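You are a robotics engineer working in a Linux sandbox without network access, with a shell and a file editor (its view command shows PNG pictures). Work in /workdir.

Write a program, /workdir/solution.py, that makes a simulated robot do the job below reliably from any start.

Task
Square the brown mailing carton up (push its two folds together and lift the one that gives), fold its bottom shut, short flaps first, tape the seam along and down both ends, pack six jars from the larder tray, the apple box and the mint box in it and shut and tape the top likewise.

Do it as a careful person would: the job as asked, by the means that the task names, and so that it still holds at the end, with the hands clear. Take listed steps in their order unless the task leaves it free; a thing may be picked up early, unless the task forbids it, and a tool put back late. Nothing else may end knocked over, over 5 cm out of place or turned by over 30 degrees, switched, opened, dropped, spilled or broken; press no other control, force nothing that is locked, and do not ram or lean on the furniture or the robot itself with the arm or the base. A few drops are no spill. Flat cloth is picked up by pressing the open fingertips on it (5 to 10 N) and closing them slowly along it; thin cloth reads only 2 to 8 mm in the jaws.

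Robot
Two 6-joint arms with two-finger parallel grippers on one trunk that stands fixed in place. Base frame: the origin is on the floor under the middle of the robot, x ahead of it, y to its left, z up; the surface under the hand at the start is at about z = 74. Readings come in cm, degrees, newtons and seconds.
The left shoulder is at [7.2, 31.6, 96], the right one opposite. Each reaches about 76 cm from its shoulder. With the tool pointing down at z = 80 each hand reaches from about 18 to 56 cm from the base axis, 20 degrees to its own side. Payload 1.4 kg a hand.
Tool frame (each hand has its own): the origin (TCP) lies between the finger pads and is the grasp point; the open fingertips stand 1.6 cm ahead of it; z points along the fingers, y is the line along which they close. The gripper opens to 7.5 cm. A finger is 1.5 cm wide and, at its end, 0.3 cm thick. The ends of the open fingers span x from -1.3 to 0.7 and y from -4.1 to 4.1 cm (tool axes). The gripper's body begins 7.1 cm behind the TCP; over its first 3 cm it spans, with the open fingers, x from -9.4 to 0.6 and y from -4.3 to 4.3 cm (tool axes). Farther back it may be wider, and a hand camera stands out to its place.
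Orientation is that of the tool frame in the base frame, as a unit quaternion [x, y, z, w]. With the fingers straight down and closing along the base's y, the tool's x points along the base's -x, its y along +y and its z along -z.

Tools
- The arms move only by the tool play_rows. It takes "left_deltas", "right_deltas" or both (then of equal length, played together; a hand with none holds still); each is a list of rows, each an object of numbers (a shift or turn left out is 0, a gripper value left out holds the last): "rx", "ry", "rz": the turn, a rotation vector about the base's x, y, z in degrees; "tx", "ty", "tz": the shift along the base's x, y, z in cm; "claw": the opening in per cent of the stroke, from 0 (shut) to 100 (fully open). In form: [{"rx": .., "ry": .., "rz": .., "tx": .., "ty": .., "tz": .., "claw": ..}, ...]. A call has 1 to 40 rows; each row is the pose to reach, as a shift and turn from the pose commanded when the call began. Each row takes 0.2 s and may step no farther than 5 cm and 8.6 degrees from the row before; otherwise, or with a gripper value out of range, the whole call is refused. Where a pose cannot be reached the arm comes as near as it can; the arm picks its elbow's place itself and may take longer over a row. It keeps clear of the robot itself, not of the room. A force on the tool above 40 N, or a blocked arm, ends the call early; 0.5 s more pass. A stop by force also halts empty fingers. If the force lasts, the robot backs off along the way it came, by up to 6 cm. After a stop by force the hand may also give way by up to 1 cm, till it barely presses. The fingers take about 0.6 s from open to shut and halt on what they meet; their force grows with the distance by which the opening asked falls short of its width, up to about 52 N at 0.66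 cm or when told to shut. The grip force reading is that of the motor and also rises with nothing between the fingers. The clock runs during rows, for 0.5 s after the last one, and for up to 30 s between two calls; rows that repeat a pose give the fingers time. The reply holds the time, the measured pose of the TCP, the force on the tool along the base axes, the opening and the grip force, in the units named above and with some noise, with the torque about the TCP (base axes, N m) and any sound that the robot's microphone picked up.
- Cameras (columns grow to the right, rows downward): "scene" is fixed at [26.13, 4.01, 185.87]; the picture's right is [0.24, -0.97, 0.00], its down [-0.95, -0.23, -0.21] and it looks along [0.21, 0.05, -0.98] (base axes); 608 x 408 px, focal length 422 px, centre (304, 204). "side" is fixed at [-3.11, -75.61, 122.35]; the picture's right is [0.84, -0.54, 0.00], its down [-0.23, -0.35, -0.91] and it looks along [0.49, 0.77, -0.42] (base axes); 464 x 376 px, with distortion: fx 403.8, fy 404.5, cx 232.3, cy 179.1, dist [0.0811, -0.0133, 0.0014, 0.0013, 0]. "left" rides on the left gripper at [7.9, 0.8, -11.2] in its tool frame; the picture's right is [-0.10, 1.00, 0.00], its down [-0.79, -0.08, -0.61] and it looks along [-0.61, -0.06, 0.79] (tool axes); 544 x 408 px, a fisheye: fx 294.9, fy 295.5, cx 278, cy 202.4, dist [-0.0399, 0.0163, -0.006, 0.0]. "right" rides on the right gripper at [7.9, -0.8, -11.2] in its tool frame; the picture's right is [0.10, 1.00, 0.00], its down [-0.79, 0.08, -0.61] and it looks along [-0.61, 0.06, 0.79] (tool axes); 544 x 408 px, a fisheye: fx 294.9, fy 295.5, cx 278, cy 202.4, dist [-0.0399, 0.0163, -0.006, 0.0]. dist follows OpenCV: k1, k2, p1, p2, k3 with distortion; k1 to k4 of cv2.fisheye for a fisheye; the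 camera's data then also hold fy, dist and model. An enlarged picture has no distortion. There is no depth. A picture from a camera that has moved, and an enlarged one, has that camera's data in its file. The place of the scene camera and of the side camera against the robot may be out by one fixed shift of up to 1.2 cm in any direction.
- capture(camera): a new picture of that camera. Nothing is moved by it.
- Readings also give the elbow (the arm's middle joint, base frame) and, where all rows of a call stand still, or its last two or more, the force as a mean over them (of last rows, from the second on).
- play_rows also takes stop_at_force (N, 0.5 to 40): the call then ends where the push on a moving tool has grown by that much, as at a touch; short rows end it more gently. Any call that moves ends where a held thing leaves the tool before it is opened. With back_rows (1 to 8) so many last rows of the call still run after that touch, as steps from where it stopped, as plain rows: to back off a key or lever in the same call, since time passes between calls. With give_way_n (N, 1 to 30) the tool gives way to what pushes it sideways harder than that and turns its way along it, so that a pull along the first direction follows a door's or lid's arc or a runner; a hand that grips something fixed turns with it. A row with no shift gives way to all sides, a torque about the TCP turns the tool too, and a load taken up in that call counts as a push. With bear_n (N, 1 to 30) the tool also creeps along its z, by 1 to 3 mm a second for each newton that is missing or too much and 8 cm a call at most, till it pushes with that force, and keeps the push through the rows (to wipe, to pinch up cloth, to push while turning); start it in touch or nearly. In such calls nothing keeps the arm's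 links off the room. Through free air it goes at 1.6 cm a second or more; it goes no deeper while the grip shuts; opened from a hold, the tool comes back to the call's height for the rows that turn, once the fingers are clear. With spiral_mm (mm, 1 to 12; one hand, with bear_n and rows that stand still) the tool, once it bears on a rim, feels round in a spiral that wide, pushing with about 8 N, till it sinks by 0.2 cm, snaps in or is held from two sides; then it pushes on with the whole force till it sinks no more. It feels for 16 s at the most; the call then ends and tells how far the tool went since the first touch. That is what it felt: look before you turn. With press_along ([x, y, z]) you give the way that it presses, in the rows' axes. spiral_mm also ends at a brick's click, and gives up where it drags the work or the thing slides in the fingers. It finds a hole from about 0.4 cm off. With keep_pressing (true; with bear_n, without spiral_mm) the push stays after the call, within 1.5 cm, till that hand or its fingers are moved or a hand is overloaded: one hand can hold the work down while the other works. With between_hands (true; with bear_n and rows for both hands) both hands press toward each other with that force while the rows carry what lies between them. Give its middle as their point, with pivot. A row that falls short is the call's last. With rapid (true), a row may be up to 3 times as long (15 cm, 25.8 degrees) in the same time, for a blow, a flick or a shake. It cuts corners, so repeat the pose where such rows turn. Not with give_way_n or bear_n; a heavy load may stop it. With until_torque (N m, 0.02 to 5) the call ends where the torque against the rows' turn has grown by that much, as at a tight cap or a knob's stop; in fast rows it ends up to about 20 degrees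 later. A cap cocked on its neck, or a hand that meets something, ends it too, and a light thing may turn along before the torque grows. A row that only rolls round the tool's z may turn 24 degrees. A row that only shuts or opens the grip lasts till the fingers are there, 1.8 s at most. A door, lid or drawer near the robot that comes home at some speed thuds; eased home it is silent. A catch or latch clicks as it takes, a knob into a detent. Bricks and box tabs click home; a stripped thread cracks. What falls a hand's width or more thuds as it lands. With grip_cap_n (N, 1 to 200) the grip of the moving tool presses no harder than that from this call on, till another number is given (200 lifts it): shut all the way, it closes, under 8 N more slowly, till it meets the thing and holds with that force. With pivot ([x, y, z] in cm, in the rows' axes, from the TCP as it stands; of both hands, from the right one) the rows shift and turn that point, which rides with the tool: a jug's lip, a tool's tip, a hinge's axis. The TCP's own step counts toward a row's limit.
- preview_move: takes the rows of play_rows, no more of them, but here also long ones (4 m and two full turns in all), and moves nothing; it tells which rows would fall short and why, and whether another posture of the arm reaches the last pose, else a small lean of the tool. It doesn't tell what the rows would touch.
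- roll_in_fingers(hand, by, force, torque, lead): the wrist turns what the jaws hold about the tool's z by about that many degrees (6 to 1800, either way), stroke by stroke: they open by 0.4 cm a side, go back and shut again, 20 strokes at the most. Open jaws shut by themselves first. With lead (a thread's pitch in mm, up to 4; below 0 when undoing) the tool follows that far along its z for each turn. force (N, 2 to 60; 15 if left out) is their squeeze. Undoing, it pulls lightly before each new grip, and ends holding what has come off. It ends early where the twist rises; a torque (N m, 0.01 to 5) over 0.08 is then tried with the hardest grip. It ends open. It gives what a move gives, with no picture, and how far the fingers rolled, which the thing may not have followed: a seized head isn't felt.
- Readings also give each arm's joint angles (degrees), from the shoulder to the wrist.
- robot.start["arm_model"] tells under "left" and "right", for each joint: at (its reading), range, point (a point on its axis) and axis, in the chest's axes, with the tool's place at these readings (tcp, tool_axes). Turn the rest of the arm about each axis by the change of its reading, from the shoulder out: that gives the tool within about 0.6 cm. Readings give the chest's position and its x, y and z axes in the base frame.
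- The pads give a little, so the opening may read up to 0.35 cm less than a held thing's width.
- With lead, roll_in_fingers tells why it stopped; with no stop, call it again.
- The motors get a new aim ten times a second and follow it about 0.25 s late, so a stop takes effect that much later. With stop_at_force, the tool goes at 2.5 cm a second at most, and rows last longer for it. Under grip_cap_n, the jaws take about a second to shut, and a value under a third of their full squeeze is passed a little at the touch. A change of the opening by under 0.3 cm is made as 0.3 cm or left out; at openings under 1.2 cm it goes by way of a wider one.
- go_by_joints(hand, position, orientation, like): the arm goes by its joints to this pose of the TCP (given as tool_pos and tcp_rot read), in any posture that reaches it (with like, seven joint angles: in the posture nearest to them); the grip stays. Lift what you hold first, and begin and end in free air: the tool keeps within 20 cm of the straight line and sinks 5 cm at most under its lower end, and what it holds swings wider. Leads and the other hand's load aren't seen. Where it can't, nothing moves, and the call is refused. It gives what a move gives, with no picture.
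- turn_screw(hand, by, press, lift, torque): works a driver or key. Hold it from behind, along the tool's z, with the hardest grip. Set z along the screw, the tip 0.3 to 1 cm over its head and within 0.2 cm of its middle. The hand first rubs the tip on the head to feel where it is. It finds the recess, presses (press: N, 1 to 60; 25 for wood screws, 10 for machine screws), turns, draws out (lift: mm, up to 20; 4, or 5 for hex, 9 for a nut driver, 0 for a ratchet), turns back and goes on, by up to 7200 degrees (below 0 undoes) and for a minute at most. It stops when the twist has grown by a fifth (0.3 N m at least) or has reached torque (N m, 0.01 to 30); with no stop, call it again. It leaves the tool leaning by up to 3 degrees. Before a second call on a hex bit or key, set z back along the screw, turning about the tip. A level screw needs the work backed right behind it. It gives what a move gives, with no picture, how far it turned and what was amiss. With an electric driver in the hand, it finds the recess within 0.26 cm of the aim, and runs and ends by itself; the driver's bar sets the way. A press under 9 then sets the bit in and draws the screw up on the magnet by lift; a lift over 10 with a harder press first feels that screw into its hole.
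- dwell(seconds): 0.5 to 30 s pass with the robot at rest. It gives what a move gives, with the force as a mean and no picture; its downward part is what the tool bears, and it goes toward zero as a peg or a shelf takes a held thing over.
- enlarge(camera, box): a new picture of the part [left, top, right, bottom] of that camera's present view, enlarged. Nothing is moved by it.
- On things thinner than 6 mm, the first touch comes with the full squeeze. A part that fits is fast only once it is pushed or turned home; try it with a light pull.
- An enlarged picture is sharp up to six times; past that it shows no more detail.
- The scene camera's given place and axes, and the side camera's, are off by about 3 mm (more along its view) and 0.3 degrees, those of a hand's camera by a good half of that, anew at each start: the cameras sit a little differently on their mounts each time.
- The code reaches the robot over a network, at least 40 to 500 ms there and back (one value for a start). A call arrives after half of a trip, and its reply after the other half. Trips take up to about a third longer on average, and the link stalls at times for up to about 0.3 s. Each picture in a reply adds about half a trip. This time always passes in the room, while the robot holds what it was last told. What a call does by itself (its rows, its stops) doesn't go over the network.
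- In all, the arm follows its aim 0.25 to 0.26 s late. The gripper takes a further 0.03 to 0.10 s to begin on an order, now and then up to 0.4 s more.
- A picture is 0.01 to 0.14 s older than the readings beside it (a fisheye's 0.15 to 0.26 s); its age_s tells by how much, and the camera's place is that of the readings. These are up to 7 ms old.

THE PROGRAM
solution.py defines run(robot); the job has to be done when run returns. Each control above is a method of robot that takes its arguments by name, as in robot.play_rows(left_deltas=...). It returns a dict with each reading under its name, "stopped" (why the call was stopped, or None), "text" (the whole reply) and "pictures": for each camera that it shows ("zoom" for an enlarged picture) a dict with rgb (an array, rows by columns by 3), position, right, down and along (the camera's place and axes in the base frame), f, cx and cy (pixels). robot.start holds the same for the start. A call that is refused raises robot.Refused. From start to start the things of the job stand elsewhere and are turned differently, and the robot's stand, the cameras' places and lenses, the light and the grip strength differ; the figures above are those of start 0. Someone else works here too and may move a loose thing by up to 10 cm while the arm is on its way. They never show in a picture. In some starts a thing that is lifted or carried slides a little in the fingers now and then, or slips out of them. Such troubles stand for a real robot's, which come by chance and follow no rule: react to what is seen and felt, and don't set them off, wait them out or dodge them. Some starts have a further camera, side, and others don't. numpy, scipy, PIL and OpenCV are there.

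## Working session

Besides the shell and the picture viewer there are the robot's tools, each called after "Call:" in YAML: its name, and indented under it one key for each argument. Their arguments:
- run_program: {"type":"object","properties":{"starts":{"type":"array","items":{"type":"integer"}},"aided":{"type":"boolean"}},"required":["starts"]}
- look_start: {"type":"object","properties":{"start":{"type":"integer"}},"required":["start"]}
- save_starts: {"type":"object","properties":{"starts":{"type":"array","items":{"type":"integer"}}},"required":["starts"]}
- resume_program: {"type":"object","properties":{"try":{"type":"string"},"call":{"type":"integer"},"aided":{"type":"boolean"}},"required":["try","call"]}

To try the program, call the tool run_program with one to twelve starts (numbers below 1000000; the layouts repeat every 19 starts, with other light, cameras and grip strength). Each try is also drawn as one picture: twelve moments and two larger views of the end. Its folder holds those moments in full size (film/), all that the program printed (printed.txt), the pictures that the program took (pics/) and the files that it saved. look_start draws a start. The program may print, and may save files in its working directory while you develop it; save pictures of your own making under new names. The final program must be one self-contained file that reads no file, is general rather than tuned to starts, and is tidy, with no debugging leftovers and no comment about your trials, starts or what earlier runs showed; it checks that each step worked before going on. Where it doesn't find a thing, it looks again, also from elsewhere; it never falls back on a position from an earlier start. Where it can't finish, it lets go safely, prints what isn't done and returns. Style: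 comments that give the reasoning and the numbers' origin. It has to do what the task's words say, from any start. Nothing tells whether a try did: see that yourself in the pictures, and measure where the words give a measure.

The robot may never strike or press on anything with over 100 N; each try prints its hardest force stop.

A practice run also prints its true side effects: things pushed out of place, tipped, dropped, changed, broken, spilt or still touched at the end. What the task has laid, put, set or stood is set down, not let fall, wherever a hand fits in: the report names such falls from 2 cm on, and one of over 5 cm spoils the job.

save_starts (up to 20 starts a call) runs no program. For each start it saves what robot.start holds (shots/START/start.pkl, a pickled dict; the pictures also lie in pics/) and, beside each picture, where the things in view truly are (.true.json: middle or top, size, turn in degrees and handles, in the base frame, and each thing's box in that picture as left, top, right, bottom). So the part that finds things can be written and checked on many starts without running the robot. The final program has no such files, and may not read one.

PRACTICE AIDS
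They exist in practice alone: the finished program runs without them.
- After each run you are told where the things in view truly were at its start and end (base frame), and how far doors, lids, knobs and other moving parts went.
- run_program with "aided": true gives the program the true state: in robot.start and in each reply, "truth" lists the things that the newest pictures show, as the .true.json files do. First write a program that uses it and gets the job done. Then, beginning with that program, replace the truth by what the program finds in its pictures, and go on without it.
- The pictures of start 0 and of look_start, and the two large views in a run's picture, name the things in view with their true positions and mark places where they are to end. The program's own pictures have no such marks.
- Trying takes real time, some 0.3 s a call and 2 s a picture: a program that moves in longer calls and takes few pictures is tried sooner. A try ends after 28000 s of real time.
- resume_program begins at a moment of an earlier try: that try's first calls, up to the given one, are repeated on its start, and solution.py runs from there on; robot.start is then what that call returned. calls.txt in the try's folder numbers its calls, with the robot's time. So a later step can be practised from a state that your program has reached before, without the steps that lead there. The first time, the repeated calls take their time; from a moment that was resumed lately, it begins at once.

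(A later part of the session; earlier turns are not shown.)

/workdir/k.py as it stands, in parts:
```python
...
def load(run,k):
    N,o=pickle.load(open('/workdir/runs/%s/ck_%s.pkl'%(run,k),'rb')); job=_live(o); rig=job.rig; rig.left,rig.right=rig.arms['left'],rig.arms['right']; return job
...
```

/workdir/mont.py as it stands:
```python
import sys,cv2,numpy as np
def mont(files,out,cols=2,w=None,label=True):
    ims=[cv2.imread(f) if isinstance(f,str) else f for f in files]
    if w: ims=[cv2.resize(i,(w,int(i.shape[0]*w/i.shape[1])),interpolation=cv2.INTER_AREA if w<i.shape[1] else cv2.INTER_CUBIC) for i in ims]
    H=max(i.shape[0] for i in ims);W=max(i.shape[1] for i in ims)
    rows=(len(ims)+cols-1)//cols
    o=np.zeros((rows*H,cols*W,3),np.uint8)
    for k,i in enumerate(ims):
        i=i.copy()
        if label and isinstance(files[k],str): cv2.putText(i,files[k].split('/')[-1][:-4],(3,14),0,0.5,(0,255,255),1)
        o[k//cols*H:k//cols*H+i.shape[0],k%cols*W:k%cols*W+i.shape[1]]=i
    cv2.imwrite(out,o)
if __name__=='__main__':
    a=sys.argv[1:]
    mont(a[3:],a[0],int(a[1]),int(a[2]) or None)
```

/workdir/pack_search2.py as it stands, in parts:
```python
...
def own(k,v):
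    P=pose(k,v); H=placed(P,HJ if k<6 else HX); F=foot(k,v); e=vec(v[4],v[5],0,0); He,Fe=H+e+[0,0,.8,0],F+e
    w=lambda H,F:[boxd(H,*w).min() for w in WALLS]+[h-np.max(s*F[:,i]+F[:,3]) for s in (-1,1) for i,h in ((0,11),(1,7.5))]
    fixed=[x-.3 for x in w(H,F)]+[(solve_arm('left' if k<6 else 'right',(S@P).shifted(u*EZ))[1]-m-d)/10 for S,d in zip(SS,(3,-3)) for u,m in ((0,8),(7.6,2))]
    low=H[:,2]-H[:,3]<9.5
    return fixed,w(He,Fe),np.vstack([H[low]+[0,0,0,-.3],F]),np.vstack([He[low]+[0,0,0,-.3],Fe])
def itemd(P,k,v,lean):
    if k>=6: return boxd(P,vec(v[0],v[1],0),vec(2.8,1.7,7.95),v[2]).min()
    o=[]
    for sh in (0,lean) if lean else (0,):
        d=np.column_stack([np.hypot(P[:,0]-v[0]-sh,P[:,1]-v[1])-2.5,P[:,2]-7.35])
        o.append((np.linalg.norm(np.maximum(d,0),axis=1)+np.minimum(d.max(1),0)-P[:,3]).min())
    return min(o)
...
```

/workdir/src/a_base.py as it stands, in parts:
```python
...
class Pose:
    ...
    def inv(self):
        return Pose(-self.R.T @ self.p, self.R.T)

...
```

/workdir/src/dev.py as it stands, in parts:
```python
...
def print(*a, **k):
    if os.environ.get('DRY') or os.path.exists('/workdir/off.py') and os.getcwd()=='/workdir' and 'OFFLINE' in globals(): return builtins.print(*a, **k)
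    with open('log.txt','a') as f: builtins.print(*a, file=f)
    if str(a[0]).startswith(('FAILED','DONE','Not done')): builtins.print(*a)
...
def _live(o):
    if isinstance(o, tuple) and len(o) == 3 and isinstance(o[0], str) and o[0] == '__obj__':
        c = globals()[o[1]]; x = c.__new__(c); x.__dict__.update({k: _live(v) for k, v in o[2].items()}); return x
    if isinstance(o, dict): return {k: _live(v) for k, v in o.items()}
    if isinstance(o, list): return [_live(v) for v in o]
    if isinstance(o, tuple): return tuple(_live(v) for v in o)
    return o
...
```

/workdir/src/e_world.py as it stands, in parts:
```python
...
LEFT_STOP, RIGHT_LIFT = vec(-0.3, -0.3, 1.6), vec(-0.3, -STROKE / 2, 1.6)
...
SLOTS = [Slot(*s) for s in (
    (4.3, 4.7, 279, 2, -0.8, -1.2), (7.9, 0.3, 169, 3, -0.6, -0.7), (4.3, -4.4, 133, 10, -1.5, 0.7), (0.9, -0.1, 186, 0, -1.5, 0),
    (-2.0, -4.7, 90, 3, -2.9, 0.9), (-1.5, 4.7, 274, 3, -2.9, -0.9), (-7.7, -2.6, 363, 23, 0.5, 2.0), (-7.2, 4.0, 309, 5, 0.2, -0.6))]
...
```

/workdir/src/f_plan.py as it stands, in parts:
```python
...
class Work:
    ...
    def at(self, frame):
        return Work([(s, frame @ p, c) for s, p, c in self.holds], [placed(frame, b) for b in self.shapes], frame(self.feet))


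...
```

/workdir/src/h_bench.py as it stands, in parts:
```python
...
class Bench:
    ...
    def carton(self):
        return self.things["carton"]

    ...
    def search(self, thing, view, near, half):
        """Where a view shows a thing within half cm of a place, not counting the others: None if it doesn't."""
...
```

View /workdir/v.png

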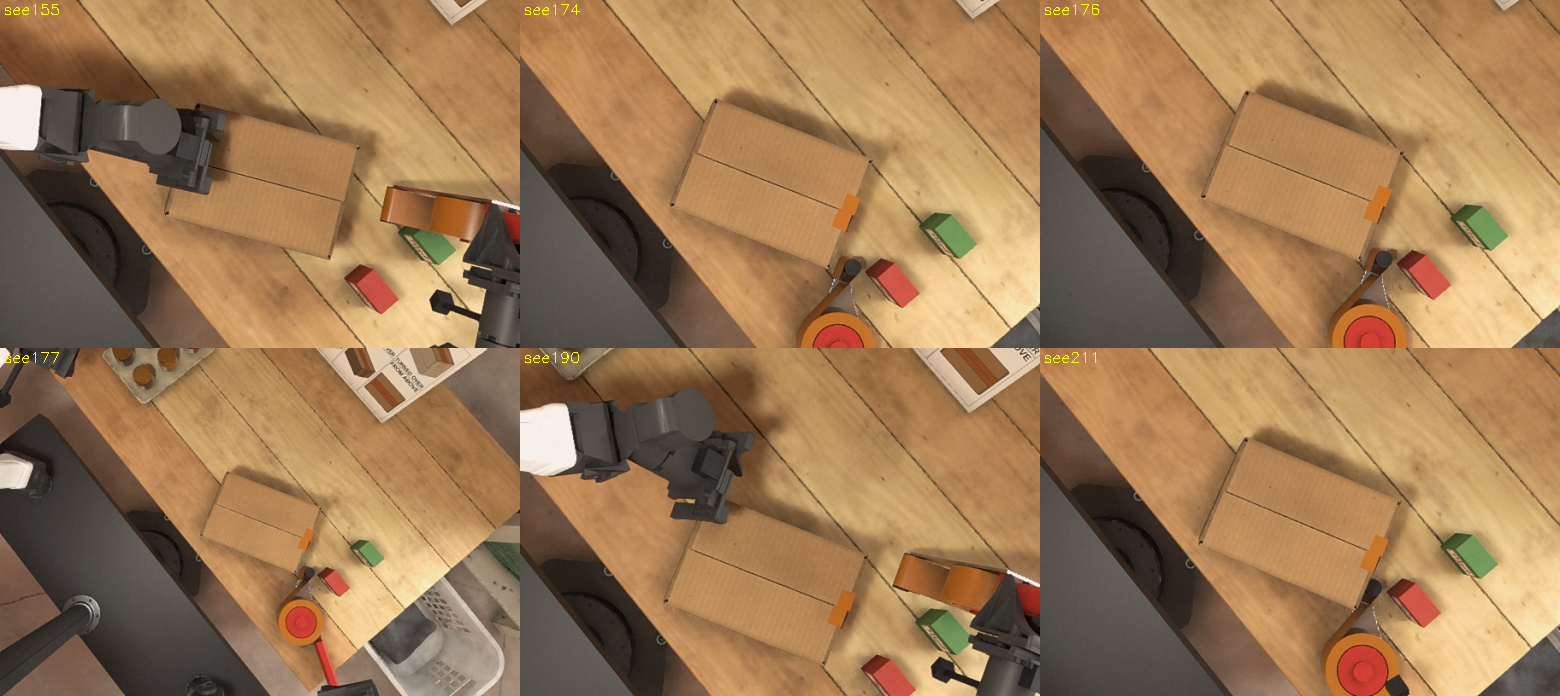

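```bash
cd /workdir && for d in runs/06[45]_* runs/073_*; do f=$d/log.txt; [ -f $f ] || continue; a=$(sed -n '/===== 3/,/CHECKPOINT 3/p' $f | grep " C L" | tail -1 | grep -o "sk -\?[0-9]*" | tr '\n' ' '); b=$(sed -n '/===== 4/,/CHECKPOINT 4/p' $f | grep " C S" | tail -1 | grep -o "sk -\?[0-9]*" | tr '\n' ' '); c=$(sed -n '/===== 6/,/CHECKPOINT 6/p' $f | grep " C S" | tail -1 | grep -o "sk -\?[0-9]*" | tr '\n' ' '); e=$(grep " C U" $f | tail -1 | grep -o "sk -\?[0-9]*" | tr '\n' ' '); n=$(grep -c "does not stay square" $f); echo "$(basename $d): $a| $b| $c| $e ($n)"; done
```

```text
064_start41: sk 0 sk 2 | sk 0 sk 0 | sk 0 sk -2 | sk 0 sk 2  (0)
064_start42: sk 0 sk 2 | | |  (0)
064_start43: sk 0 sk 2 | sk 0 sk -0 | sk 0 sk -1 |  (0)
064_start58: sk 2 sk 2 | sk 0 sk 0 | sk 0 sk -3 |  (0)
064_start65: sk 2 sk 2 | sk 0 sk -0 | sk 0 sk -2 | sk 0 sk 2  (0)
064_start66: sk 4 sk 3 | sk -2 sk 0 | sk -2 sk -2 | sk 0 sk 2  (1)
065_start42: sk 0 sk 2 | sk 0 sk -0 | sk 0 sk -3 | sk 0 sk 2  (0)
065_start43: sk 0 sk 2 | sk -2 sk -2 | sk -2 sk -3 | sk 0 sk 3  (0)
065_start58: sk 2 sk 2 | sk 0 sk -0 | sk 0 sk -2 | sk 0 sk 3  (0)
065_start60: sk 0 sk 2 | sk 0 sk 0 | sk 0 sk -3 | sk 0 sk 3  (0)
065_start61: sk 0 sk 2 | sk 0 sk 0 | sk 0 sk 0 |  (0)
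065_start65: sk 2 sk 2 | sk 0 sk -0 | sk 0 sk -1 | sk 0 sk 1  (0)
065_start66: sk 2 sk 3 | sk 0 sk -0 | sk 0 sk -2 | sk 0 sk 2  (1)
065_start68: sk 0 sk 2 | sk 0 sk -0 | sk 0 sk -1 | sk 0 sk 2  (0)
073_start200: sk 0 | sk 0 | sk 0 | sk 0  (0)
073_start201: sk 0 | sk 0 | sk 0 | sk 0  (0)
073_start202: sk 2 | sk 0 | sk 0 | sk 0  (0)
073_start203: sk 2 | sk -2 | sk -2 | sk 0  (0)
073_start204: sk -10 | sk -6 | sk -6 |  (0)
073_start205: sk 0 | sk -2 | sk -2 | sk 0  (0)
073_start206: sk 0 | sk 0 | sk 0 | sk 0  (0)
073_start207: sk 0 | sk 0 | sk 0 | sk 0  (0)
```

```bash
cd /workdir && cat > sq.py <<'EOF'
exec(open('off.py').read())
import sys,glob,re
for d in sorted(sum([glob.glob('runs/%s_*'%r) for r in sys.argv[1:]],[])):
    try: C=open(d+'/calls.txt').read().split('\n'); L=open(d+'/log.txt').read()
    except: continue
    m=re.search(r'CHECKPOINT 3 call (\d+)',L); m2=re.search(r'===== 3 .* call (\d+)',L)
    if not m or not m2: continue
    dw=[int(c.split()[0]) for c in C if 'dwell' in c and int(m2[1])<int(c.split()[0])<int(m[1])]
    job=_live(pickle.load(open(d+'/ck_3.pkl','rb'))[1]); F=job.flat
    o=[]
    with open(d+'/states.pkl','rb') as f:
        while True:
            try: n,arms,T=pickle.load(f)
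            except EOFError: break
            if n in dw or n+1 in dw or n+5 in dw:
                a=_live(arms)['right']; e=F.R.T@(a.at(RIGHT_LIFT)-a.aim(RIGHT_LIFT)); w=[x['now'] for x in T if 'right wall' in x['name']]
                o.append('%d e%s p%s %s'%(n,e.round(1),F.inv()(a.at(RIGHT_LIFT)).round(1),w))
    print(d[5:],'sk',job.carton.skew,' | '.join(o[1:]))
EOF
OMP_NUM_THREADS=1 python3 sq.py 065 073; python3 mont.py v.png 3 520 runs/073_start204/see085.png runs/073_start204/see095.png runs/073_start204/see106.png
```

```text
065_start42 sk 0 85 e[0.2 0.9 1. ] p[-1.8  7.9 11.6] [135.0] | 86 e[0.2 0.9 0.9] p[-1.8  7.9 11.6] [135.0]
065_start43 sk 0 89 e[-0.  -0.3  1.1] p[-1.9  7.3 11.8] [135.0] | 90 e[ 0.  -0.3  1.1] p[-1.8  7.3 11.8] [135.0]
065_start58 sk 2 92 e[0.  0.2 1. ] p[-1.9  8.3 11.6] [135.0] | 93 e[0.1 0.3 1. ] p[-1.8  8.3 11.6] [135.0]
065_start60 sk 0 107 e[-0.3 -0.4  0.7] p[-2.1  7.5 11.1] [135.0] | 108 e[-0.2 -0.4  0.8] p[-2.1  7.5 11.1] [135.0]
065_start61 sk 0 101 e[-0.1  0.   0.9] p[-1.9  7.8 11.6] [135.0] | 102 e[-0.   0.1  0.9] p[-1.9  7.9 11.5] [135.0]
065_start65 sk 2 85 e[0.1 0.2 1. ] p[-1.7  8.2 11.5] [135.0] | 86 e[0.2 0.2 1. ] p[-1.6  8.2 11.5] [135.0]
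065_start66 sk 2 91 e[0.  0.2 1.1] p[-1.8  7.3 11.4] [135.0] | 92 e[0.  0.2 1.1] p[-1.8  7.3 11.4] [135.0] | 107 e[0.3 1.8 0.8] p[-1.6  1.9 15. ] [107.8] | 111 e[-0.1  0.   0.9] p[-2.1  8.3 11.3] [135.0] | 112 e[-0.1  0.   0.9] p[-2.1  8.3 11.3] [135.0]
065_start68 sk 0 91 e[0.2 0.1 0.9] p[-1.8  8.  11.3] [135.0] | 92 e[0.2 0.1 0.9] p[-1.8  8.1 11.2] [135.0]
073_start200 sk 0 96 e[-0.1  0.4  1. ] p[-2.   8.3 11.2] [] | 97 e[-0.   0.4  1. ] p[-2.   8.3 11.2] []
073_start201 sk 0 90 e[0.6 0.9 1. ] p[-1.5  8.6 11.3] [] | 91 e[0.6 1.  1.1] p[-1.4  8.6 11.4] []
073_start202 sk 2 99 e[0.1 0.2 1. ] p[-1.7  8.4 11.4] [] | 100 e[0.2 0.3 1. ] p[-1.7  8.4 11.4] []
073_start203 sk 2 86 e[ 0.1 -0.2  1. ] p[-1.9  8.1 11.3] [] | 87 e[ 0.1 -0.1  1. ] p[-1.9  8.1 11.3] []
073_start204 sk -10 90 e[0.1 0.8 1. ] p[-1.8  5.9 11.3] [] | 91 e[0.1 0.7 1. ] p[-1.8  5.9 11.3] []
073_start205 sk 0 108 e[-0.1  0.9  1. ] p[-2.   8.4 11.4] [] | 109 e[-0.   0.9  1. ] p[-2.   8.4 11.4] []
073_start206 sk 0 85 e[0.2 0.5 1.1] p[-1.6  8.5 11.4] [] | 86 e[0.3 0.5 1.1] p[-1.6  8.5 11.4] []
073_start207 sk 0 106 e[-0.2 -0.1  1. ] p[-2.2  8.  11.5] [] | 107 e[-0.2 -0.1  1. ] p[-2.2  8.  11.5] []
```

View /workdir/v.png

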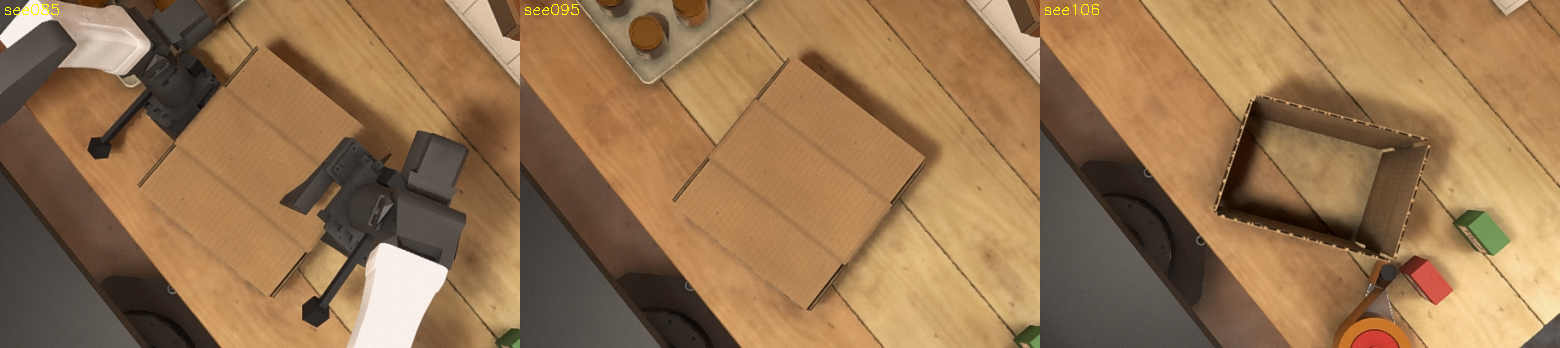

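```bash
cd /workdir && for d in runs/065_* runs/066_* runs/073_*; do echo -n "$(basename $d): "; grep "roller (-12.55, -0.9)\|roller (12.55, -3.4)\|roller (-12.55, -1" $d/log.txt | sed 's/.*roller (\(-\?\)[^[]*\[ *\([^ ]*\) .*/\1|\2/' | tr '\n' ' '; echo; done; grep -h "blocked" runs/06[0-9]_*/log.txt runs/073_*/log.txt | cut -c1-80 | head -40
```

```text
065_start42: -|-0.84 |0.42 
065_start43: -|-0.63 |0.59 
065_start58: -|-0.6 |0.99 -|-0.33 |-0. 
065_start60: -|-0.67 |0.37 -|-0.29 |0.19 
065_start61: 
065_start65: -|-0.69 |0.43 -|-0.19 |0.23 
065_start66: -|-1.75 |0.52 -|-0.59 |-0.04 
065_start68: -|-0.95 |0.6 -|-0.66 |0.51 
066_start61: -|-0.78 |0.55 
073_start200: -|-1.12 |0.42 -|-0.59 -|-0.55 |0.07 
073_start201: -|-0.52 |0.61 -|-0.46 |0.39 
073_start202: -|-0.55 |0.42 -|-0.5 -|-1.19 |0.14 
073_start203: -|-0.71 |0.76 -|-0.51 |-0.14 
073_start204: -|-1.12 
073_start205: -|-0.67 |0.78 -|-0.11 |0.21 
073_start206: -|-0.88 |0.83 -|-0.52 |0.12 
073_start207: -|-0.79 |0.35 -|-0.66 -|-0.75 |-0.38 
[281] 680s blocked [-0.5  -0.64  6.74]
[285] 687s blocked [-1.15 -0.68  6.76]
[289] 694s blocked [-1.22 -0.72  6.79]
[293] 701s blocked [-0.7  -0.04  6.78]
[252] 616s blocked [-0.48 -0.53  6.24]
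[256] 623s blocked [-1.16 -0.6   6.35]
[260] 629s blocked [-1.39 -0.72  6.38]
[264] 636s blocked [-0.86 -0.08  6.39]
[271] 594s blocked [ 0.2  -0.48  6.37]
[275] 600s blocked [-1.07 -0.76  6.57]
[279] 606s blocked [-1.34 -0.62  6.64]
[283] 612s blocked [-0.8  -0.02  6.64]
[305] 651s blocked [-1.48  0.7   5.4 ]
[309] 657s blocked [-2.    1.23  6.77]
```

```bash
cd /workdir && for s in 200 201 205; do echo == $s; grep -B8 -A14 -m1 "blocked" runs/073_start$s/log.txt | grep -v "fits\|search" | cut -c1-130; done; grep -n "def lower" -A32 src/h_bench.py
```

```text
== 200
[270] 654s packed jar 6 [ 0.3  -0.47  0.  ]
CHECKPOINT 8 call 271 time 656.6
===== 9 pack jar 2 call 271 t 657
[278] 669s C U at (40.2 -2.2 135) moved [0.1 0.  0. ] -0 s 30/0.20 A [0, 0, 0, 0] sk 0 
  [281] play_rows STOPPED: stopped in row 2 (left hand): the force on the tool changed by as much as was asked; the c
[281] 680s blocked [-0.5  -0.64  6.74]
[283] 681s C U at (40.6 -2.4 134) moved [-0.4 -0.1  0. ] -0 s 19/0.28 A [0, 0, 0, 0] sk 0 
  [285] play_rows STOPPED: stopped in row 2 (left hand): the force on the tool changed by as much as was asked; the c
[285] 687s blocked [-1.15 -0.68  6.76]
[287] 688s C U at (40.6 -2.4 135) moved [ 0. -0.  0.] 0 s 20/0.31 A [0, 0, 0, 0] sk 0 
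  [289] play_rows STOPPED: stopped in row 2 (left hand): the force on the tool changed by as much as was asked; the c
[289] 694s blocked [-1.22 -0.72  6.79]
[291] 695s C U at (40.6 -2.4 134) moved [-0.  -0.1  0. ] -0 s 22/0.33 A [0, 0, 0, 0] sk 0 
  [293] play_rows STOPPED: stopped in row 2 (left hand): the force on the tool changed by as much as was asked; the c
[293] 701s blocked [-0.7  -0.04  6.78]
[295] 702s C U at (40.6 -2.4 134) moved [0. 0. 0.] 0 s 18/0.27 A [0, 0, 0, 0] sk 0 
[303] 719s packed jar 5 [-0.28  0.19  0.  ]
CHECKPOINT 9 call 304 time 720.9
== 201
[241] 592s packed jar 6 [ 0.52 -0.47  0.  ]
CHECKPOINT 8 call 242 time 593.9
===== 9 pack jar 2 call 242 t 594
[249] 606s C U at (39.1 -0.3 138) moved [ 0.2 -0.   0. ] 0 s 32/0.20 A [0, 0, 0, 0] sk 0 
  [252] play_rows STOPPED: stopped in row 2 (left hand): the force on the tool changed by as much as was asked; the c
[252] 616s blocked [-0.48 -0.53  6.24]
[254] 617s C U at (39.2 -0.5 138) moved [-0.2  0.   0. ] 0 s 14/0.18 A [0, 0, 0, 0] sk 0 
  [256] play_rows STOPPED: stopped in row 3 (left hand): the force on the tool changed by as much as was asked; the c
[256] 623s blocked [-1.16 -0.6   6.35]
[258] 624s C U at (39.2 -0.4 139) moved [ 0. -0.  0.] 0 s 13/0.16 A [0, 0, 0, 0] sk 0 
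  [260] play_rows STOPPED: stopped in row 2 (left hand): the force on the tool changed by as much as was asked; the c
[260] 629s blocked [-1.39 -0.72  6.38]
[262] 630s C U at (39.2 -0.4 139) moved [ 0. -0.  0.] 0 s 14/0.19 A [0, 0, 0, 0] sk 0 
  [264] play_rows STOPPED: stopped in row 2 (left hand): the force on the tool changed by as much as was asked; the c
[264] 636s blocked [-0.86 -0.08  6.39]
[266] 637s C U at (39.2 -0.5 138) moved [-0.  0.  0.] -0 s 13/0.16 A [0, 0, 0, 0] sk 0 
[274] 654s packed jar 5 [-0.81  0.21 -0.  ]
CHECKPOINT 9 call 275 time 655.4
== 205
[260] 571s packed jar 1 [ 0.33 -0.48  0.  ]
CHECKPOINT 8 call 261 time 572.7
===== 9 pack jar 2 call 261 t 573
[268] 584s C U at (39.9 -0.2 139) moved [ 0.2 -0.1  0. ] 1 s 33/0.19 A [0, 0, 0, 0] sk 0 
  [271] play_rows STOPPED: stopped in row 3 (left hand): the force on the tool changed by as much as was asked; the c
[271] 594s blocked [ 0.2  -0.48  6.37]
[273] 595s C U at (39.7 -0.2 138) moved [0.2 0.1 0. ] -1 s 17/0.19 A [0, 0, 0, 0] sk 0 
  [275] play_rows STOPPED: stopped in row 2 (left hand): the force on the tool changed by as much as was asked; the c
[275] 600s blocked [-1.07 -0.76  6.57]
[277] 601s C U at (39.8 -0.2 138) moved [-0.1 -0.   0. ] -0 s 16/0.19 A [0, 0, 0, 0] sk 0 
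  [279] play_rows STOPPED: stopped in row 2 (left hand): the force on the tool changed by as much as was asked; the c
[279] 606s blocked [-1.34 -0.62  6.64]
[281] 607s C U at (39.8 -0.2 138) moved [ 0. -0.  0.] -0 s 16/0.19 A [0, 0, 0, 0] sk 0 
  [283] play_rows STOPPED: stopped in row 2 (left hand): the force on the tool changed by as much as was asked; the c
[283] 612s blocked [-0.8  -0.02  6.64]
[285] 613s C U at (39.8 -0.2 138) moved [-0.  0.  0.] 0 s 15/0.17 A [0, 0, 0, 0] sk 0 
[293] 628s packed jar 5 [-2.26 -0.09 -0.  ]
CHECKPOINT 9 call 294 time 629.8
213:    def lower(self, side, hold):
214-        """Sinks a held thing to just over its place; tells whether it got there, or nearly so if it hangs lower than it did."""
215-        touched = self.rig.move(**{side: hold.shifted(0.8 * EZ)}, step=1.5, stop_at_force=14)
216-        return not touched or self.rig.arms[side].at.p[2] - hold.p[2] < self.in_hand[side][0].slack
217-
218-    def let_go(self, side, pose, opening=2.0):
219-        """Stands the held thing down from just over its place, opens the fingers and lifts them off it."""
220-        rig, arm = self.rig, self.rig.arms[side]
221-        thing, grip = self.in_hand.pop(side)
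222-        hold = pose @ grip
223-        arm.carry()
224-        self.things[thing.name], thing.pose = thing, pose
225-        # Heights are known to 0.35 cm; the arm yields by that much at about 6 N.
226-        hold = Pose((*hold.p[:2], max(hold.p[2] - 0.3, arm.aim.p[2] - (0.2 if arm.adrift else 1.1))), hold.R)
227-        rig.move(**{side: hold}, step=0.5, hold=1)
228-        rig.move(**{side: arm.aim}, claw=claw_for(thing.jaws(grip) + opening), hold=2, grip_cap_n=200)
229-        rig.move(**{side: backed_off(hold, 3)}, step=2)
230-
231-    def put(self, side, pose, anyhow=False):
232-        """Sets the held thing down at a pose; anyhow, on whatever it meets there."""
233-        thing, grip = self.in_hand[side]
234-        hold, self.rig.arms[side].held = pose @ grip, thing.shape(grip.inv())
235-        self.rig.travel(side, hold.shifted(HOVER * EZ))
236-        if not self.lower(side, hold) and not anyhow:
237-            raise Failed("something is in the way of the " + thing.name)
238-        self.let_go(side, pose)
239-        self.rig.move(**{side: backed_off(self.rig.arms[side].aim, HOVER - 3)})
240-
241-    def usable(self, thing, pose, holds=None):
242-        """Those of the holds (side, grip), or of all that there are, by which a thing can be handled at this pose."""
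243-        holds = itertools.product(SIDES, thing.grips()) if holds is None else holds
244-        return (hold for hold in holds if all(m > 0.5 for m in self.reach(hold[0], thing, hold[1], pose)))
245-
```

```bash
cd /workdir && cat pack_search2.py; grep -n "JAR_RADIUS.*=\|^BOX\b\|BOX =" src/*.py | head; grep -h "packed\|true place" runs/065_*/log.txt runs/073_*/log.txt | sed 's/^[^ ]* [^ ]* //' | head -0; for k in 8 9 10 11 12 13 14 15; do echo -n "step $k: "; for d in runs/065_* ; do sed -n "/===== $k /,/CHECKPOINT $k /p" $d/log.txt | grep "true place" | sed 's/.*off \(\[[^]]*\]\).*/\1/' | tr '\n' ' '; done; echo; done
```

```text
exec(open('off.py').read())
import sys
HJ=hand_shape(5.3); HX=hand_shape(3.7)
def boxd(P,c,half,yaw=0):
    Q=P[:,:3]-c
    if yaw: Q=Q@rot(EZ,yaw)
    d=np.abs(Q)-half
    return np.linalg.norm(np.maximum(d,0),axis=1)+np.minimum(d.max(1),0)-P[:,3]
WALLS=[(vec(0,s*7.7,0),vec(11.3,.2,17.4)) for s in (-1,1)]+[(vec(s*11.2,0,0),vec(.2,7.7,17.1)) for s in (-1,1)]
SS=[place(39,-2,126),place(42,0,122)]
def pose(k,v):
    return slot_pose(v,JAR_HEIGHT if k<6 else BOX[2])@top_grip(0,v[3])
def foot(k,v):
    if k<6: return np.array([[v[0],v[1],5,2.5]])
    Q=rot(EZ,v[2]); return np.array([[*(vec(v[0],v[1],5)+Q@vec(a,b,0)),0] for a in (-2.8,-1.4,0,1.4,2.8) for b in (-1.7,1.7)]+[[*(vec(v[0],v[1],5)+Q@vec(a,0,0)),0] for a in (-2.8,2.8)])
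@functools.lru_cache(4000)
def own(k,v):
    P=pose(k,v); H=placed(P,HJ if k<6 else HX); F=foot(k,v); e=vec(v[4],v[5],0,0); He,Fe=H+e+[0,0,.8,0],F+e
    w=lambda H,F:[boxd(H,*w).min() for w in WALLS]+[h-np.max(s*F[:,i]+F[:,3]) for s in (-1,1) for i,h in ((0,11),(1,7.5))]
    fixed=[x-.3 for x in w(H,F)]+[(solve_arm('left' if k<6 else 'right',(S@P).shifted(u*EZ))[1]-m-d)/10 for S,d in zip(SS,(3,-3)) for u,m in ((0,8),(7.6,2))]
    low=H[:,2]-H[:,3]<9.5
    return fixed,w(He,Fe),np.vstack([H[low]+[0,0,0,-.3],F]),np.vstack([He[low]+[0,0,0,-.3],Fe])
def itemd(P,k,v,lean):
    if k>=6: return boxd(P,vec(v[0],v[1],0),vec(2.8,1.7,7.95),v[2]).min()
    o=[]
    for sh in (0,lean) if lean else (0,):
        d=np.column_stack([np.hypot(P[:,0]-v[0]-sh,P[:,1]-v[1])-2.5,P[:,2]-7.35])
        o.append((np.linalg.norm(np.maximum(d,0),axis=1)+np.minimum(d.max(1),0)-P[:,3]).min())
    return min(o)
@functools.lru_cache(20000)
def pair(k,v,j,u,lean):
    _,_,A,B=own(k,v); return itemd(A,j,u,lean)-.4,itemd(B,j,u,lean)
def cons(X,tilt):
    V=[tuple(v) for v in X[:-1].reshape(8,6)*[1,1,10,10,1,1]]; fx=[]; m=[]
    for k,v in enumerate(V):
        a,b,_,_=own(k,v); fx+=a; m+=b
        for j in range(k): a,b=pair(k,v,j,V[j],tilt[j]); fx.append(a); m.append(b)
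    return np.r_[fx,np.array(m)-X[-1]]
if __name__=='__main__':
  rng=np.random.default_rng(int(sys.argv[1])); t0=time.time(); res=[]
  while time.time()-t0<int(sys.argv[2]):
    J=[[(8,4.5),(8,-4.5),(4.3,0),(0,4.7),(0,-4.7),(-4.3,0)],[(8.3,0),(4.3,4.7),(4.3,-4.7),(0,0),(-2,4.7),(-2,-4.7)],[(8.2,-1.8),(7.9,4.4),(4.3,-4.8),(2.7,1.8),(-.8,-3),(-2,4.7)],
       [(8,4.5),(8,-4.5),(4.3,0),(2,4.7),(2,-4.7),(-.8,0)],[(8,4.5),(8,-3),(3,4.7),(3,-4.7),(0,0),(-4.3,4.7)],[(8,4.5),(8,-4.5),(4.3,0),(.5,4.7),(.5,-4.7),(-4.5,4.7)],[(8,4.5),(8,-4.5),(4.3,0),(.5,4.7),(.5,-4.7),(-8,4.5)],[(8,4.5),(8,-4.5),(-8,4.5),(-8,-4.5),(0,4.7),(0,-4.7)]][rng.integers(8)]
    B=[(-8,-4.5),(-8,4.5)] if J[5][1]==0 and rng.random()<.8 else [(-8,-4.5),(-8,0)] if J[5][1]>4 else [(-8,-2.5),(-8,2.5)]
    if J[2][0]==-8: B=[(5,0),(-5,0)]
    if J[5][0]==-8: B=[(-8,-4.5),(-4.5,0)]
    J=np.array(J,float); B=np.array(B,float)
    if rng.random()<.5: J[:,1]*=-1; B[:,1]*=-1
    J=J[np.argsort(-J[:,0]*rng.random()*.6-abs(J[:,1])*2*rng.random()+rng.normal(0,1,6))]
    zone=[(4.2,9) if x>4 else (-9,-4.2) if x<-4 else (-.9,.9) if abs(x)<1 else (1,3.3) if x>0 else (-3.3,-1) for x in J[:,0]]; tilt=[-.6*np.sign(x) if 1<abs(x)<4 else 0 for x in J[:,0]]+[0,0]
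    V=[[*p,np.clip(heading(-p*[.6,1])%360+rng.normal(0,25),90,285)/10,.3,*(-p/8)] for p in J]+[[*p,np.clip(270+wrap(heading(-p*[.6,1])-290)+20+rng.normal(0,25),190,410)/10,.7,*(-p/8)] for p in B[rng.permutation(2)]]
    bounds=[b for z in zone for b in (z,(-6,6),(7,30),(-1.5,2.5),(-3,3),(-3,3))]+[(-10,10),(-6,6),(17,41),(-1.5,2.5),(-3,3),(-3,3)]*2+[(-3,3)]
    x0=np.r_[np.ravel(V),0]; x0=np.array([np.clip(a,*b) for a,b in zip(x0,bounds)])
    r=optimize.minimize(lambda x:-x[-1],x0,jac=lambda x:np.r_[np.zeros(48),-1],bounds=bounds,constraints=dict(type='ineq',fun=lambda x:cons(x,tilt)),method='SLSQP',options=dict(maxiter=70,eps=.02))
    c=cons(r.x,tilt).min(); res.append((r.x[-1]+3*min(c,0),r.x[-1],c,r.x[:-1].reshape(8,6)*[1,1,10,10,1,1]))
    res.sort(key=lambda r:-r[0]); pickle.dump(res,open('ps%s.pkl'%sys.argv[1],'wb'))
  print(len(res),[round(r[0],2) for r in res[:8]])
  for _,m,c,V in res[:3]: print(round(m,2),round(c,2),[tuple(float(round(a,1)) for a in v) for v in V])
src/c_things.py:4:JAR_RADIUS, JAR_HEIGHT, LID_HEIGHT, TRAY_FLOOR = 2.5, 6.6, 1.3, 0.4
src/c_things.py:5:BOX = vec(5.6, 3.4, 7.2)
step 8: [ 0.29 -0.46] [ 0.37 -0.41] [ 0.   -0.24] [ 0.54 -0.66] [-0.23 -0.6 ] [ 0.56 -0.78] [ 0.3  -0.24] 
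step 9: [ 0.32 -0.61] [ 0.08 -0.11] [-0.37 -0.04] [ 0.36 -0.12] [-0.01 -0.46] [ 0.03 -0.48] [-0.15  0.18] 
step 10: [-0.06 -0.39] [ 0.35 -0.03] [-1.13  0.53] [ 0.04 -0.1 ] [-0.24  0.15] [ 0.08 -0.42] [-0.23  0.75] 
step 11: [ 0.04 -0.23] [0.17 0.12] [-0.88  0.07] [-0.41 -0.2 ] [-0.17  0.11] [ 0.16 -0.25] [-0.52  0.15] 
step 12: [ 0.39 -0.06] [0.38 0.44] [-0.01  0.3 ] [0.22 0.03] [ 0.56 -0.32] [ 0.54 -0.22] [0.16 0.33] 
step 13: [ 0.27 -0.53] [ 0.33 -0.33] [-0.06 -0.11] [ 0.25 -0.54] [ 0.05 -0.16] [ 0.33 -0.65] [0.22 0.19] 
step 14: [ 0.31 -0.32] [ 0.24 -0.37] [0.01 0.02] [-0.07  0.54] [ 0.62 -0.12] [0.11 0.06] [0.02 0.26] 
step 15: [ 0.31 -0.4 ] [-0.18 -0.14] [ 0.34 -0.1 ] [ 0.71 -0.12] [0.24 0.23] [0.17 0.16] 
```

```bash
cd /workdir && cat > pack3.py <<'EOF'
import sys; sys.argv=['x']
src=open('pack_search2.py').read().split("if __name__")[0]; exec(src)
V=[tuple(s) for s in SLOTS]; tilt=[0,0,0,0,.6,.6,0,0]
OFF=[(.27,-.48),(.04,-.23),(-.17,.07),(-.23,-.03),(.32,.07),(.2,-.3),(.18,0),(.2,0)]
U=[(v[0]+o[0],v[1]+o[1],*v[2:]) for v,o in zip(V,OFF)]
def parts(k,dx,dy):
    v=(*V[k][:4],dx,dy); _,w,A,B=own(k,v); n=1 if k<6 else 12
    return min(w[:4]),min(w[4:]),min([itemd(B[:-n],j,U[j],tilt[j]) for j in range(k)]+[9]),min([itemd(B[-n:],j,U[j],tilt[j]) for j in range(k)]+[9])
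for k in range(8):
    print(k,V[k],'now hw,lw,hp,lp',np.round(parts(k,*V[k][4:]),1))
    res=[]
    for dx in np.arange(-3,3.01,.1):
        for dy in np.arange(-3,3.01,.1):
            p=np.array(parts(k,round(dx,1),round(dy,1))); res.append((np.exp(-p/.35).sum()+.002*np.hypot(dx,dy)**2,dx,dy,p))
    r=min(res,key=lambda r:r[0]); print('     best %.1f %.1f'%r[1:3],r[3].round(1))
EOF
OMP_NUM_THREADS=1 python3 pack3.py
```

```text
Traceback (most recent call last):
  File "/workdir/pack3.py", line 10, in <module>
    print(k,V[k],'now hw,lw,hp,lp',np.round(parts(k,*V[k][4:]),1))
                                            ~~~~~^^^^^^^^^^^^^
  File "/workdir/pack3.py", line 7, in parts
    v=(*V[k][:4],dx,dy); _,w,A,B=own(k,v); n=1 if k<6 else 12
                                 ~~~^^^^^
  File "<string>", line 18, in own
  File "<string>", line 12, in pose
  File "<string>", line 342, in slot_pose
AttributeError: 'tuple' object has no attribute 'x'
```

```bash
cd /workdir && sed -i 's/^src=open.*/src=open("pack_search2.py").read().split("if __name__")[0].replace("slot_pose(v,","slot_pose(Slot(*v),"); exec(src)/' pack3.py && OMP_NUM_THREADS=1 python3 pack3.py
```

```text
0 (4.3, 4.7, 279, 2, -0.8, -1.2) now hw,lw,hp,lp [0.9 1.5 9.  9. ]
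     best -0.8 -0.9 [1.2 1.2 9.  9. ]
1 (7.9, 0.3, 169, 3, -0.6, -0.7) now hw,lw,hp,lp [1.4 1.2 0.6 0.4]
     best -0.7 -1.9 [1.1 1.3 1.  1.4]
2 (4.3, -4.4, 133, 10, -1.5, 0.7) now hw,lw,hp,lp [0.7 1.3 1.1 1.4]
     best -2.5 0.5 [0.9 1.1 2.  2.3]
3 (0.9, -0.1, 186, 0, -1.5, 0) now hw,lw,hp,lp [0.7 4.9 1.6 1.3]
     best -1.1 0.3 [1.1 4.8 1.4 1.2]
4 (-2.0, -4.7, 90, 3, -2.9, 0.9) now hw,lw,hp,lp [1.2 1.2 1.2 1.7]
     best -2.8 1.0 [1.2 1.3 1.1 1.5]
5 (-1.5, 4.7, 274, 3, -2.9, -0.9) now hw,lw,hp,lp [1.4 1.2 1.1 1.4]
     best -3.0 -0.8 [1.5 1.1 1.2 1.6]
6 (-7.7, -2.6, 363, 23, 0.5, 2.0) now hw,lw,hp,lp [2.5 0.9 1.4 1.1]
     best 0.9 2.6 [2.6 1.3 1.5 1.3]
7 (-7.2, 4.0, 309, 5, 0.2, -0.6) now hw,lw,hp,lp [0.9 0.9 1.3 0.9]
     best 0.2 -0.7 [0.8 0.9 1.4 0.9]
```

```bash
cd /workdir && for d in runs/065_* runs/073_*; do echo -n "$(basename $d): "; grep " packed " $d/log.txt | sed 's/.* packed [a-z]* [0-9box]* //; s/ *-\?0\. *\]/]/; s/  */ /g; s/\(\.[0-9]\)[0-9]/\1/g' | tr '\n' ' '; echo; done; sed -n 1,212p src/h_bench.py
```

```text
065_start42: [ 0.0 -0.1] None [-0.2 -0.0] [0.0 0.1] [0.4 0.2] [ 0.1 -0.2] [-0.0 0.1] 
065_start43: [-0.1 -0.4] [-0.2 0.1] [-0.3 0.0] [-0.0 0.3] [-0.0 0.6] [ 0.3 -0.1] [-0.0 -0.0] None 
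065_start58: [-0.0 -0.1] None [-1.6 0.7] [-0.6 0.3] [ 0.0 0.5] [ 0.1 -0.0] [-0.0 0.0] [-0.1 -0.2] 
065_start60: [ 0.3 -0.4] None [-0.4 0.0] [-0.0 -0.1] [-0.1 0.2] [ 0.4 -0.3] [-0.2 0.7] [0.0 0.1] 
065_start61: 
065_start65: [-0.4 -0.4] [-0.3 -0.1] [-0.7 0.2] [-0.2 0.2] [ 0.5 -0.1] [0.2 0.0] [ 0.1 -0.3] [0.2 0.3] 
065_start66: [ 0.5 -0.4] None [-0.1 0.1] [ 0.0 0.0] [ 0.5 0.3] [ 0.4 -0.3] [ 0.1 -0.2] [ 0.2 -0.0] 
065_start68: [ 0.2 -0.2] [-0.4 0.1] [-0.4 0.7] [-0.4 0.1] [0.1 0.3] [0.2 0.1] [-0.1 -0.1] None 
073_start200: [ 0.3 -0.4] [-0.2 0.1] [-1.4 0.5] [-1.6 0.1] [0.1 0.9] [0.1 0.4] [0.0 0.1] [ 0.2 -0.0] 
073_start201: [ 0.5 -0.4] [-0.8 0.2] [-1.4 0.3] [-1.7 0.0] [0.0 0.3] [ 0.1 -0.1] [-0.0 0.0] None 
073_start202: [-0. -0.5] [-0.2 0.1] [-0.2 0.3] [-0.1 0.2] [ 0.4 0.3] [ 0.3 -0.1] [-0.1 -0.2] [ 0.2 -0.1] 
073_start203: [ 0.3 -0.3] [-0.4 -0.1] [-0.6 0.1] [ 0.0 -0.1] [0.1 0.2] [ 0.5 -0.3] [ 0.0 -0.0] [0.2 0.0] 
073_start204: 
073_start205: [ 0.3 -0.4] [-2.2 -0.0] [-0.6 -0.3] [-1.3 0.1] [-0.1 0.1] [-0.3 -0.2] [-0.0 0.2] [0.1 0.1] 
073_start206: [-0.2 -0.1] [-0.8 0.2] [-0.6 0.4] [-0.3 0.3] [0.1 0.1] [0.1 0.2] [-0.0 -0.2] [ 0.1 -0.3] 
073_start207: [-0.2 0.0] [-0.6 -0.0] [-0.6 0.0] [ 0.1 0.0] [ 0.2 0.1] [ 0.3 -0.1] [-0.0 -0.4] [ 0.0 -0.3] 


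# ------------------------------------------------------------ handling things

PARK = {s: Pose((14, 56 * hand_sign(s), 98), down(60 * hand_sign(s))) for s in SIDES}
READY = {s: Pose((27, 42 * hand_sign(s), 100), down(20 * hand_sign(s), 15)) for s in SIDES}
BOXES = {"apple box": "red", "mint box": "green"}


class Bench:
    """What stands on the bench, and the handling of single things."""

    def __init__(self, robot):
        self.rig = Rig(robot)
        self.things = self.rig.obstacles
        self.in_hand = {}

    @property
    def carton(self):
        return self.things["carton"]

    def loose(self, kind=Thing):
        return [t for t in self.things.values() if isinstance(t, kind)]

    # ---- looking

    def map(self):
        bench = map_bench(self.rig)
        middle = bench.seen & (np.abs(bench.points[..., 1]) < 45) & (np.abs(bench.points[..., 0] - 55) < 20)
        bench.wood = self.rig.wood["scene"] = wood_tint(bench.rgb[middle])
        return bench

    def survey(self):
        rig = self.rig
        rig.move(**PARK, step=4.5, turn=8.2)
        bench = self.map()
        inside = np.abs(find_flat_carton(bench).inv()(bench.points))
        calibrate(rig, bench, bench.seen & ((inside[..., 0] > FLAT_WIDE / 2 + 3) | (inside[..., 1] > FLAT_LONG / 2 + 3)))
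        self.corner = vec(*find_bench_edges(bench))
        # The instruction card stands at the back of the bench, 52 cm or more behind its edge.
        self.things["card"] = Block(Pose((self.corner[0] + 57, 0, TABLE)), (10, 200, 70))
        rig.move(**PARK, step=4.5, turn=8.2)
        self.take_stock(self.map())

    def support(self, points):
        """How far these points are inside the bench's front edge and right end."""
        return np.min(np.atleast_2d(points)[:, :2] - self.corner)

    def on_bench(self, point, depth=50):
        """At first the things of the job stand within 50 cm of the bench's edge and 112 cm of its right end."""
        return self.support(point) > 0 and np.all(point[:2] < self.corner + (depth, depth + 62))

    def take_stock(self, bench):
        """Finds the things of the job on a map of the bench."""
        def find(things, floor=TABLE, others=()):
            fits = things[0].rests[0].sightings(bench, vec(*self.corner + (25, 56), TABLE), 56, floor, others)
            poses = [pose for _, pose in fits if self.on_bench(pose.p)]
            if len(poses) < len(things):
                raise Failed("cannot find the " + things[-1].name)
            for thing, pose in zip(things, poses):
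                self.things[thing.name], thing.pose = thing, pose
            return things

        self.things["carton"] = tube(find_flat_carton(bench), FLAT)
        gun = find([Gun("tape gun")])
        places_ = [jar.centre for jar in find([Jar("jar %d" % k) for k in range(1, 7)], TABLE + TRAY_FLOOR, gun)]
        low, high = np.min(places_, 0)[:2], np.max(places_, 0)[:2]
        self.things["tray"] = Block(Pose((*(low + high) / 2, TABLE + 0.7)), (*high - low + 10, 1.4))
        for name, colour in BOXES.items():
            find([Box(name, colour)], TABLE, gun)

    def over_carton(self, point):
        return not self.carton.lying and np.all(np.abs(self.carton.pose.inv()(point)[:2]) < (HALF_LONG, HALF_WIDE))

    def in_carton(self, point):
        return self.over_carton(point) and self.carton.height == ON_BOTTOM and self.carton.angles[FIRST] < 30

    def in_tray(self, point):
        """How far a point is inside the tray's rim."""
        tray = self.things["tray"]
        return np.min((tray.half - np.abs(tray.pose.inv()(point)))[:2])

    def floor_under(self, point):
        if self.over_carton(point):
            return TABLE + (FLOOR if self.in_carton(point) else self.carton.height + 0.25)
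        return TABLE + TRAY_FLOOR * (self.in_tray(point) > 0)

    def search(self, thing, view, near, half):
        """Where a view shows a thing within half cm of a place, not counting the others: None if it doesn't."""
        others = [t for t in self.loose() if t is not thing]
        hidden = [t for t in others if thing.fallen or not isinstance(t, type(thing))]
        floor, fits = TABLE if thing.fallen else self.floor_under(near), []
        for rest in thing.rests if thing.fallen else [thing.rest]:
            for score, pose in rest.sightings(view, near, half, floor, hidden, [thing.pose] * (not thing.fallen)):
                centre = pose(thing.middle)
                if self.on_bench(centre, 56) and all(np.linalg.norm(centre - t.centre) > 3 for t in others):
                    # Of the poses that look the same, the one nearest to the last; and on the surface that is there.
                    turn = rotvec(thing.pose.R @ pose.R.T)[2] * (rest is thing.rest)
                    pose = pose.turned(EZ, rest.period * round(turn / rest.period) if rest.period else turn, centre)
                    sight = centre - view.pose.p
                    fits.append((score, pose.shifted(sight / sight[2] * (self.floor_under(centre) - floor))))
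        self.note("fits", thing.name, [(round(float(s), 2), p(thing.middle).round(1).tolist()) for s, p in fits[:6]])
        return max(fits, key=lambda f: f[0] if thing.fallen else -change(f[1], thing.pose), default=(0, None))[1]

    def clear_view(self, poses):
        for side, arm in self.rig.arms.items():
            if not arm.push.any():
                self.rig.travel(side, poses[side])

    def wide_views(self, near):
        """Views of the bench with the place that each is searched round: from above, then from a hand held high."""
        self.clear_view(PARK)
        yield self.map(), vec(*self.corner + (25, 56), TABLE), 62
        for point in [near] + [vec(self.corner[0] + 28, y, TABLE) for y in (-55, -20, 20, 50)]:
            side = SIDES[int(point[1] < 0)]
            toward = heading(point - vec(6, 30 * hand_sign(side), 0))
            self.make_way(side)
            self.rig.travel(side, eased(side, Pose((*(point - 8 * level(toward))[:2], 101), down(toward))), 100)
            yield self.rig.look(side), point, 28

    def refind(self, thing, side=None):
        """Looks where a thing is now, and tells how far it has moved: from the hand over it, else from above with the
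        hands out of the way, and at last all over the bench, in whatever way it may lie."""
        rig, found = self.rig, None
        if side and not thing.fallen:
            found = self.search(thing, rig.look(side), thing.centre, 7)
        if found is None and not thing.fallen:
            self.clear_view(READY)
            found = self.search(thing, rig.close_up(thing.centre, 26), thing.centre, 20)
        if found is None:
            thing.fallen = True
            found = next(filter(None, (self.search(thing, *view) for view in self.wide_views(thing.centre))), None)
        if found is None:
            raise Failed("cannot find the " + thing.name)
        moved, thing.pose, thing.fallen = change(thing.pose, found), found, False
        return moved

    # ---- room

    def margins(self, work, ignore=()):
        """One by one: the support, the room to the joint limits (4 degrees count as 1 cm), and the distance to other things."""
        if len(work.feet):
            yield self.support(work.feet)
        for side, pose, _ in work.holds:
            yield self.rig.arms[side].room(pose) / 4
        others = [thing for name, thing in self.things.items() if name not in ignore]
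        for balls in itertools.chain(work.shapes, (arm_and_hand(*hold) for hold in work.holds)):
            yield min(thing.distance(balls) for thing in others)

    def opening(self, thing, grip, pose):
        """The claw for going round a thing; there is little room in the carton."""
        return claw_for(thing.jaws(grip) + (1.2 if self.in_carton(pose(thing.middle)) else 3))

    def reach(self, side, thing, grip, pose=None):
        """The margins for taking a thing by a grip, or for setting it down so at another place."""
        pose = pose or thing.pose
        hold, claw = pose @ grip, self.opening(thing, grip, pose)
        hand = placed(hold, hand_shape(round(STROKE * claw / 100, 1)))
        yield 5 * (np.min(hand[:, 2] - hand[:, 3]) - TABLE)       # half a centimetre over the bench is ample
        yield from self.margins(Work([(side, hold.shifted(rise * EZ), claw) for rise in (0, HOVER)], [], []), (thing.name, "tray", "bench"))

    def handiest(self, side, thing, grips, pose=None):
        """The first of these grips that is handy, or else the best one; and its margin."""
        return best(grips, lambda g: self.reach(side, thing, g, pose), 1.0)

    def free_places(self, thing, rests, count=40):
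        """Poses in which a thing would have room on the bench or on the tray, the nearest first."""
        others = [t for name, t in self.things.items() if name not in (thing.name, "tray", "bench")]
        radius = np.linalg.norm(thing.balls[:, :3] - thing.middle, axis=1).max()
        near = Pose((min(thing.centre[0], 42), thing.centre[1], TABLE))
        points = (p.p for p in places(np.arange(20, 61, 3), np.arange(-60, 61, 3), [0], near))
        points = (p for p in points if self.support(p) > 5 and abs(self.in_tray(p)) > 3.2 and not self.over_carton(p)
                  and min(t.distance(np.array([[*p + 3 * EZ, min(radius, 6)]])) for t in others) > 1.5)
        for point in itertools.islice(points, count):
            for rest, yaw in itertools.product(rests, range(0, 360, 30)):
                pose = place(*point[:2], yaw, self.floor_under(point)) @ rest.pose
                if min(t.distance(thing.shape(pose)) for t in others) > 1.5:
                    yield pose

    # ---- taking and putting

    def take(self, side, thing, grips):
        """Lifts a thing by the first grip that is handy, and tells which that was; None if there is none."""
        rig, arm, rest, misses = self.rig, self.rig.arms[side], thing.rest, 0
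        for _ in range(6):
            grip, margin = self.handiest(side, thing, grips)
            if margin < 0.4 or thing.rest is not rest:
                return None
            claw, above = self.opening(thing, grip, thing.pose), backed_off(thing.pose @ grip, HOVER)
            rig.travel(side, above, claw)
            # A gun on edge is placed better by the scene camera than by the hand's slanting view.
            if not isinstance(rest, Askew) and self.refind(thing, side) > 1.2:
                continue
            hold = thing.pose @ grip
            rig.travel(side, above, claw)
            rig.move(**{side: backed_off(hold, 3.5)}, step=2)
            if not rig.move(**{side: hold}, step=1, hold=1, stop_at_force=18):
                rig.move(**{side: hold}, claw=0, hold=2, grip_cap_n=thing.squeeze)
                if abs(arm.gap - thing.jaws(grip)) < 0.6:
                    thing.home = thing.home or thing.pose
                    self.in_hand[side] = self.things.pop(thing.name), grip
                    arm.carry(thing.shape(grip.inv()), grip.inv()(thing.middle), thing.weight, arm.gap)
                    rig.move(**{side: hold.shifted(HOVER * EZ)}, step=2)
                    return grip
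            rig.move(**{side: arm.aim}, claw=claw, hold=1, grip_cap_n=200)
            rig.move(**{side: backed_off(hold, HOVER)}, step=2)
            thing.fallen, misses = True, misses + 1
            if misses == 2:
                break
            self.refind(thing)
        raise Failed("cannot get hold of the " + thing.name)
```

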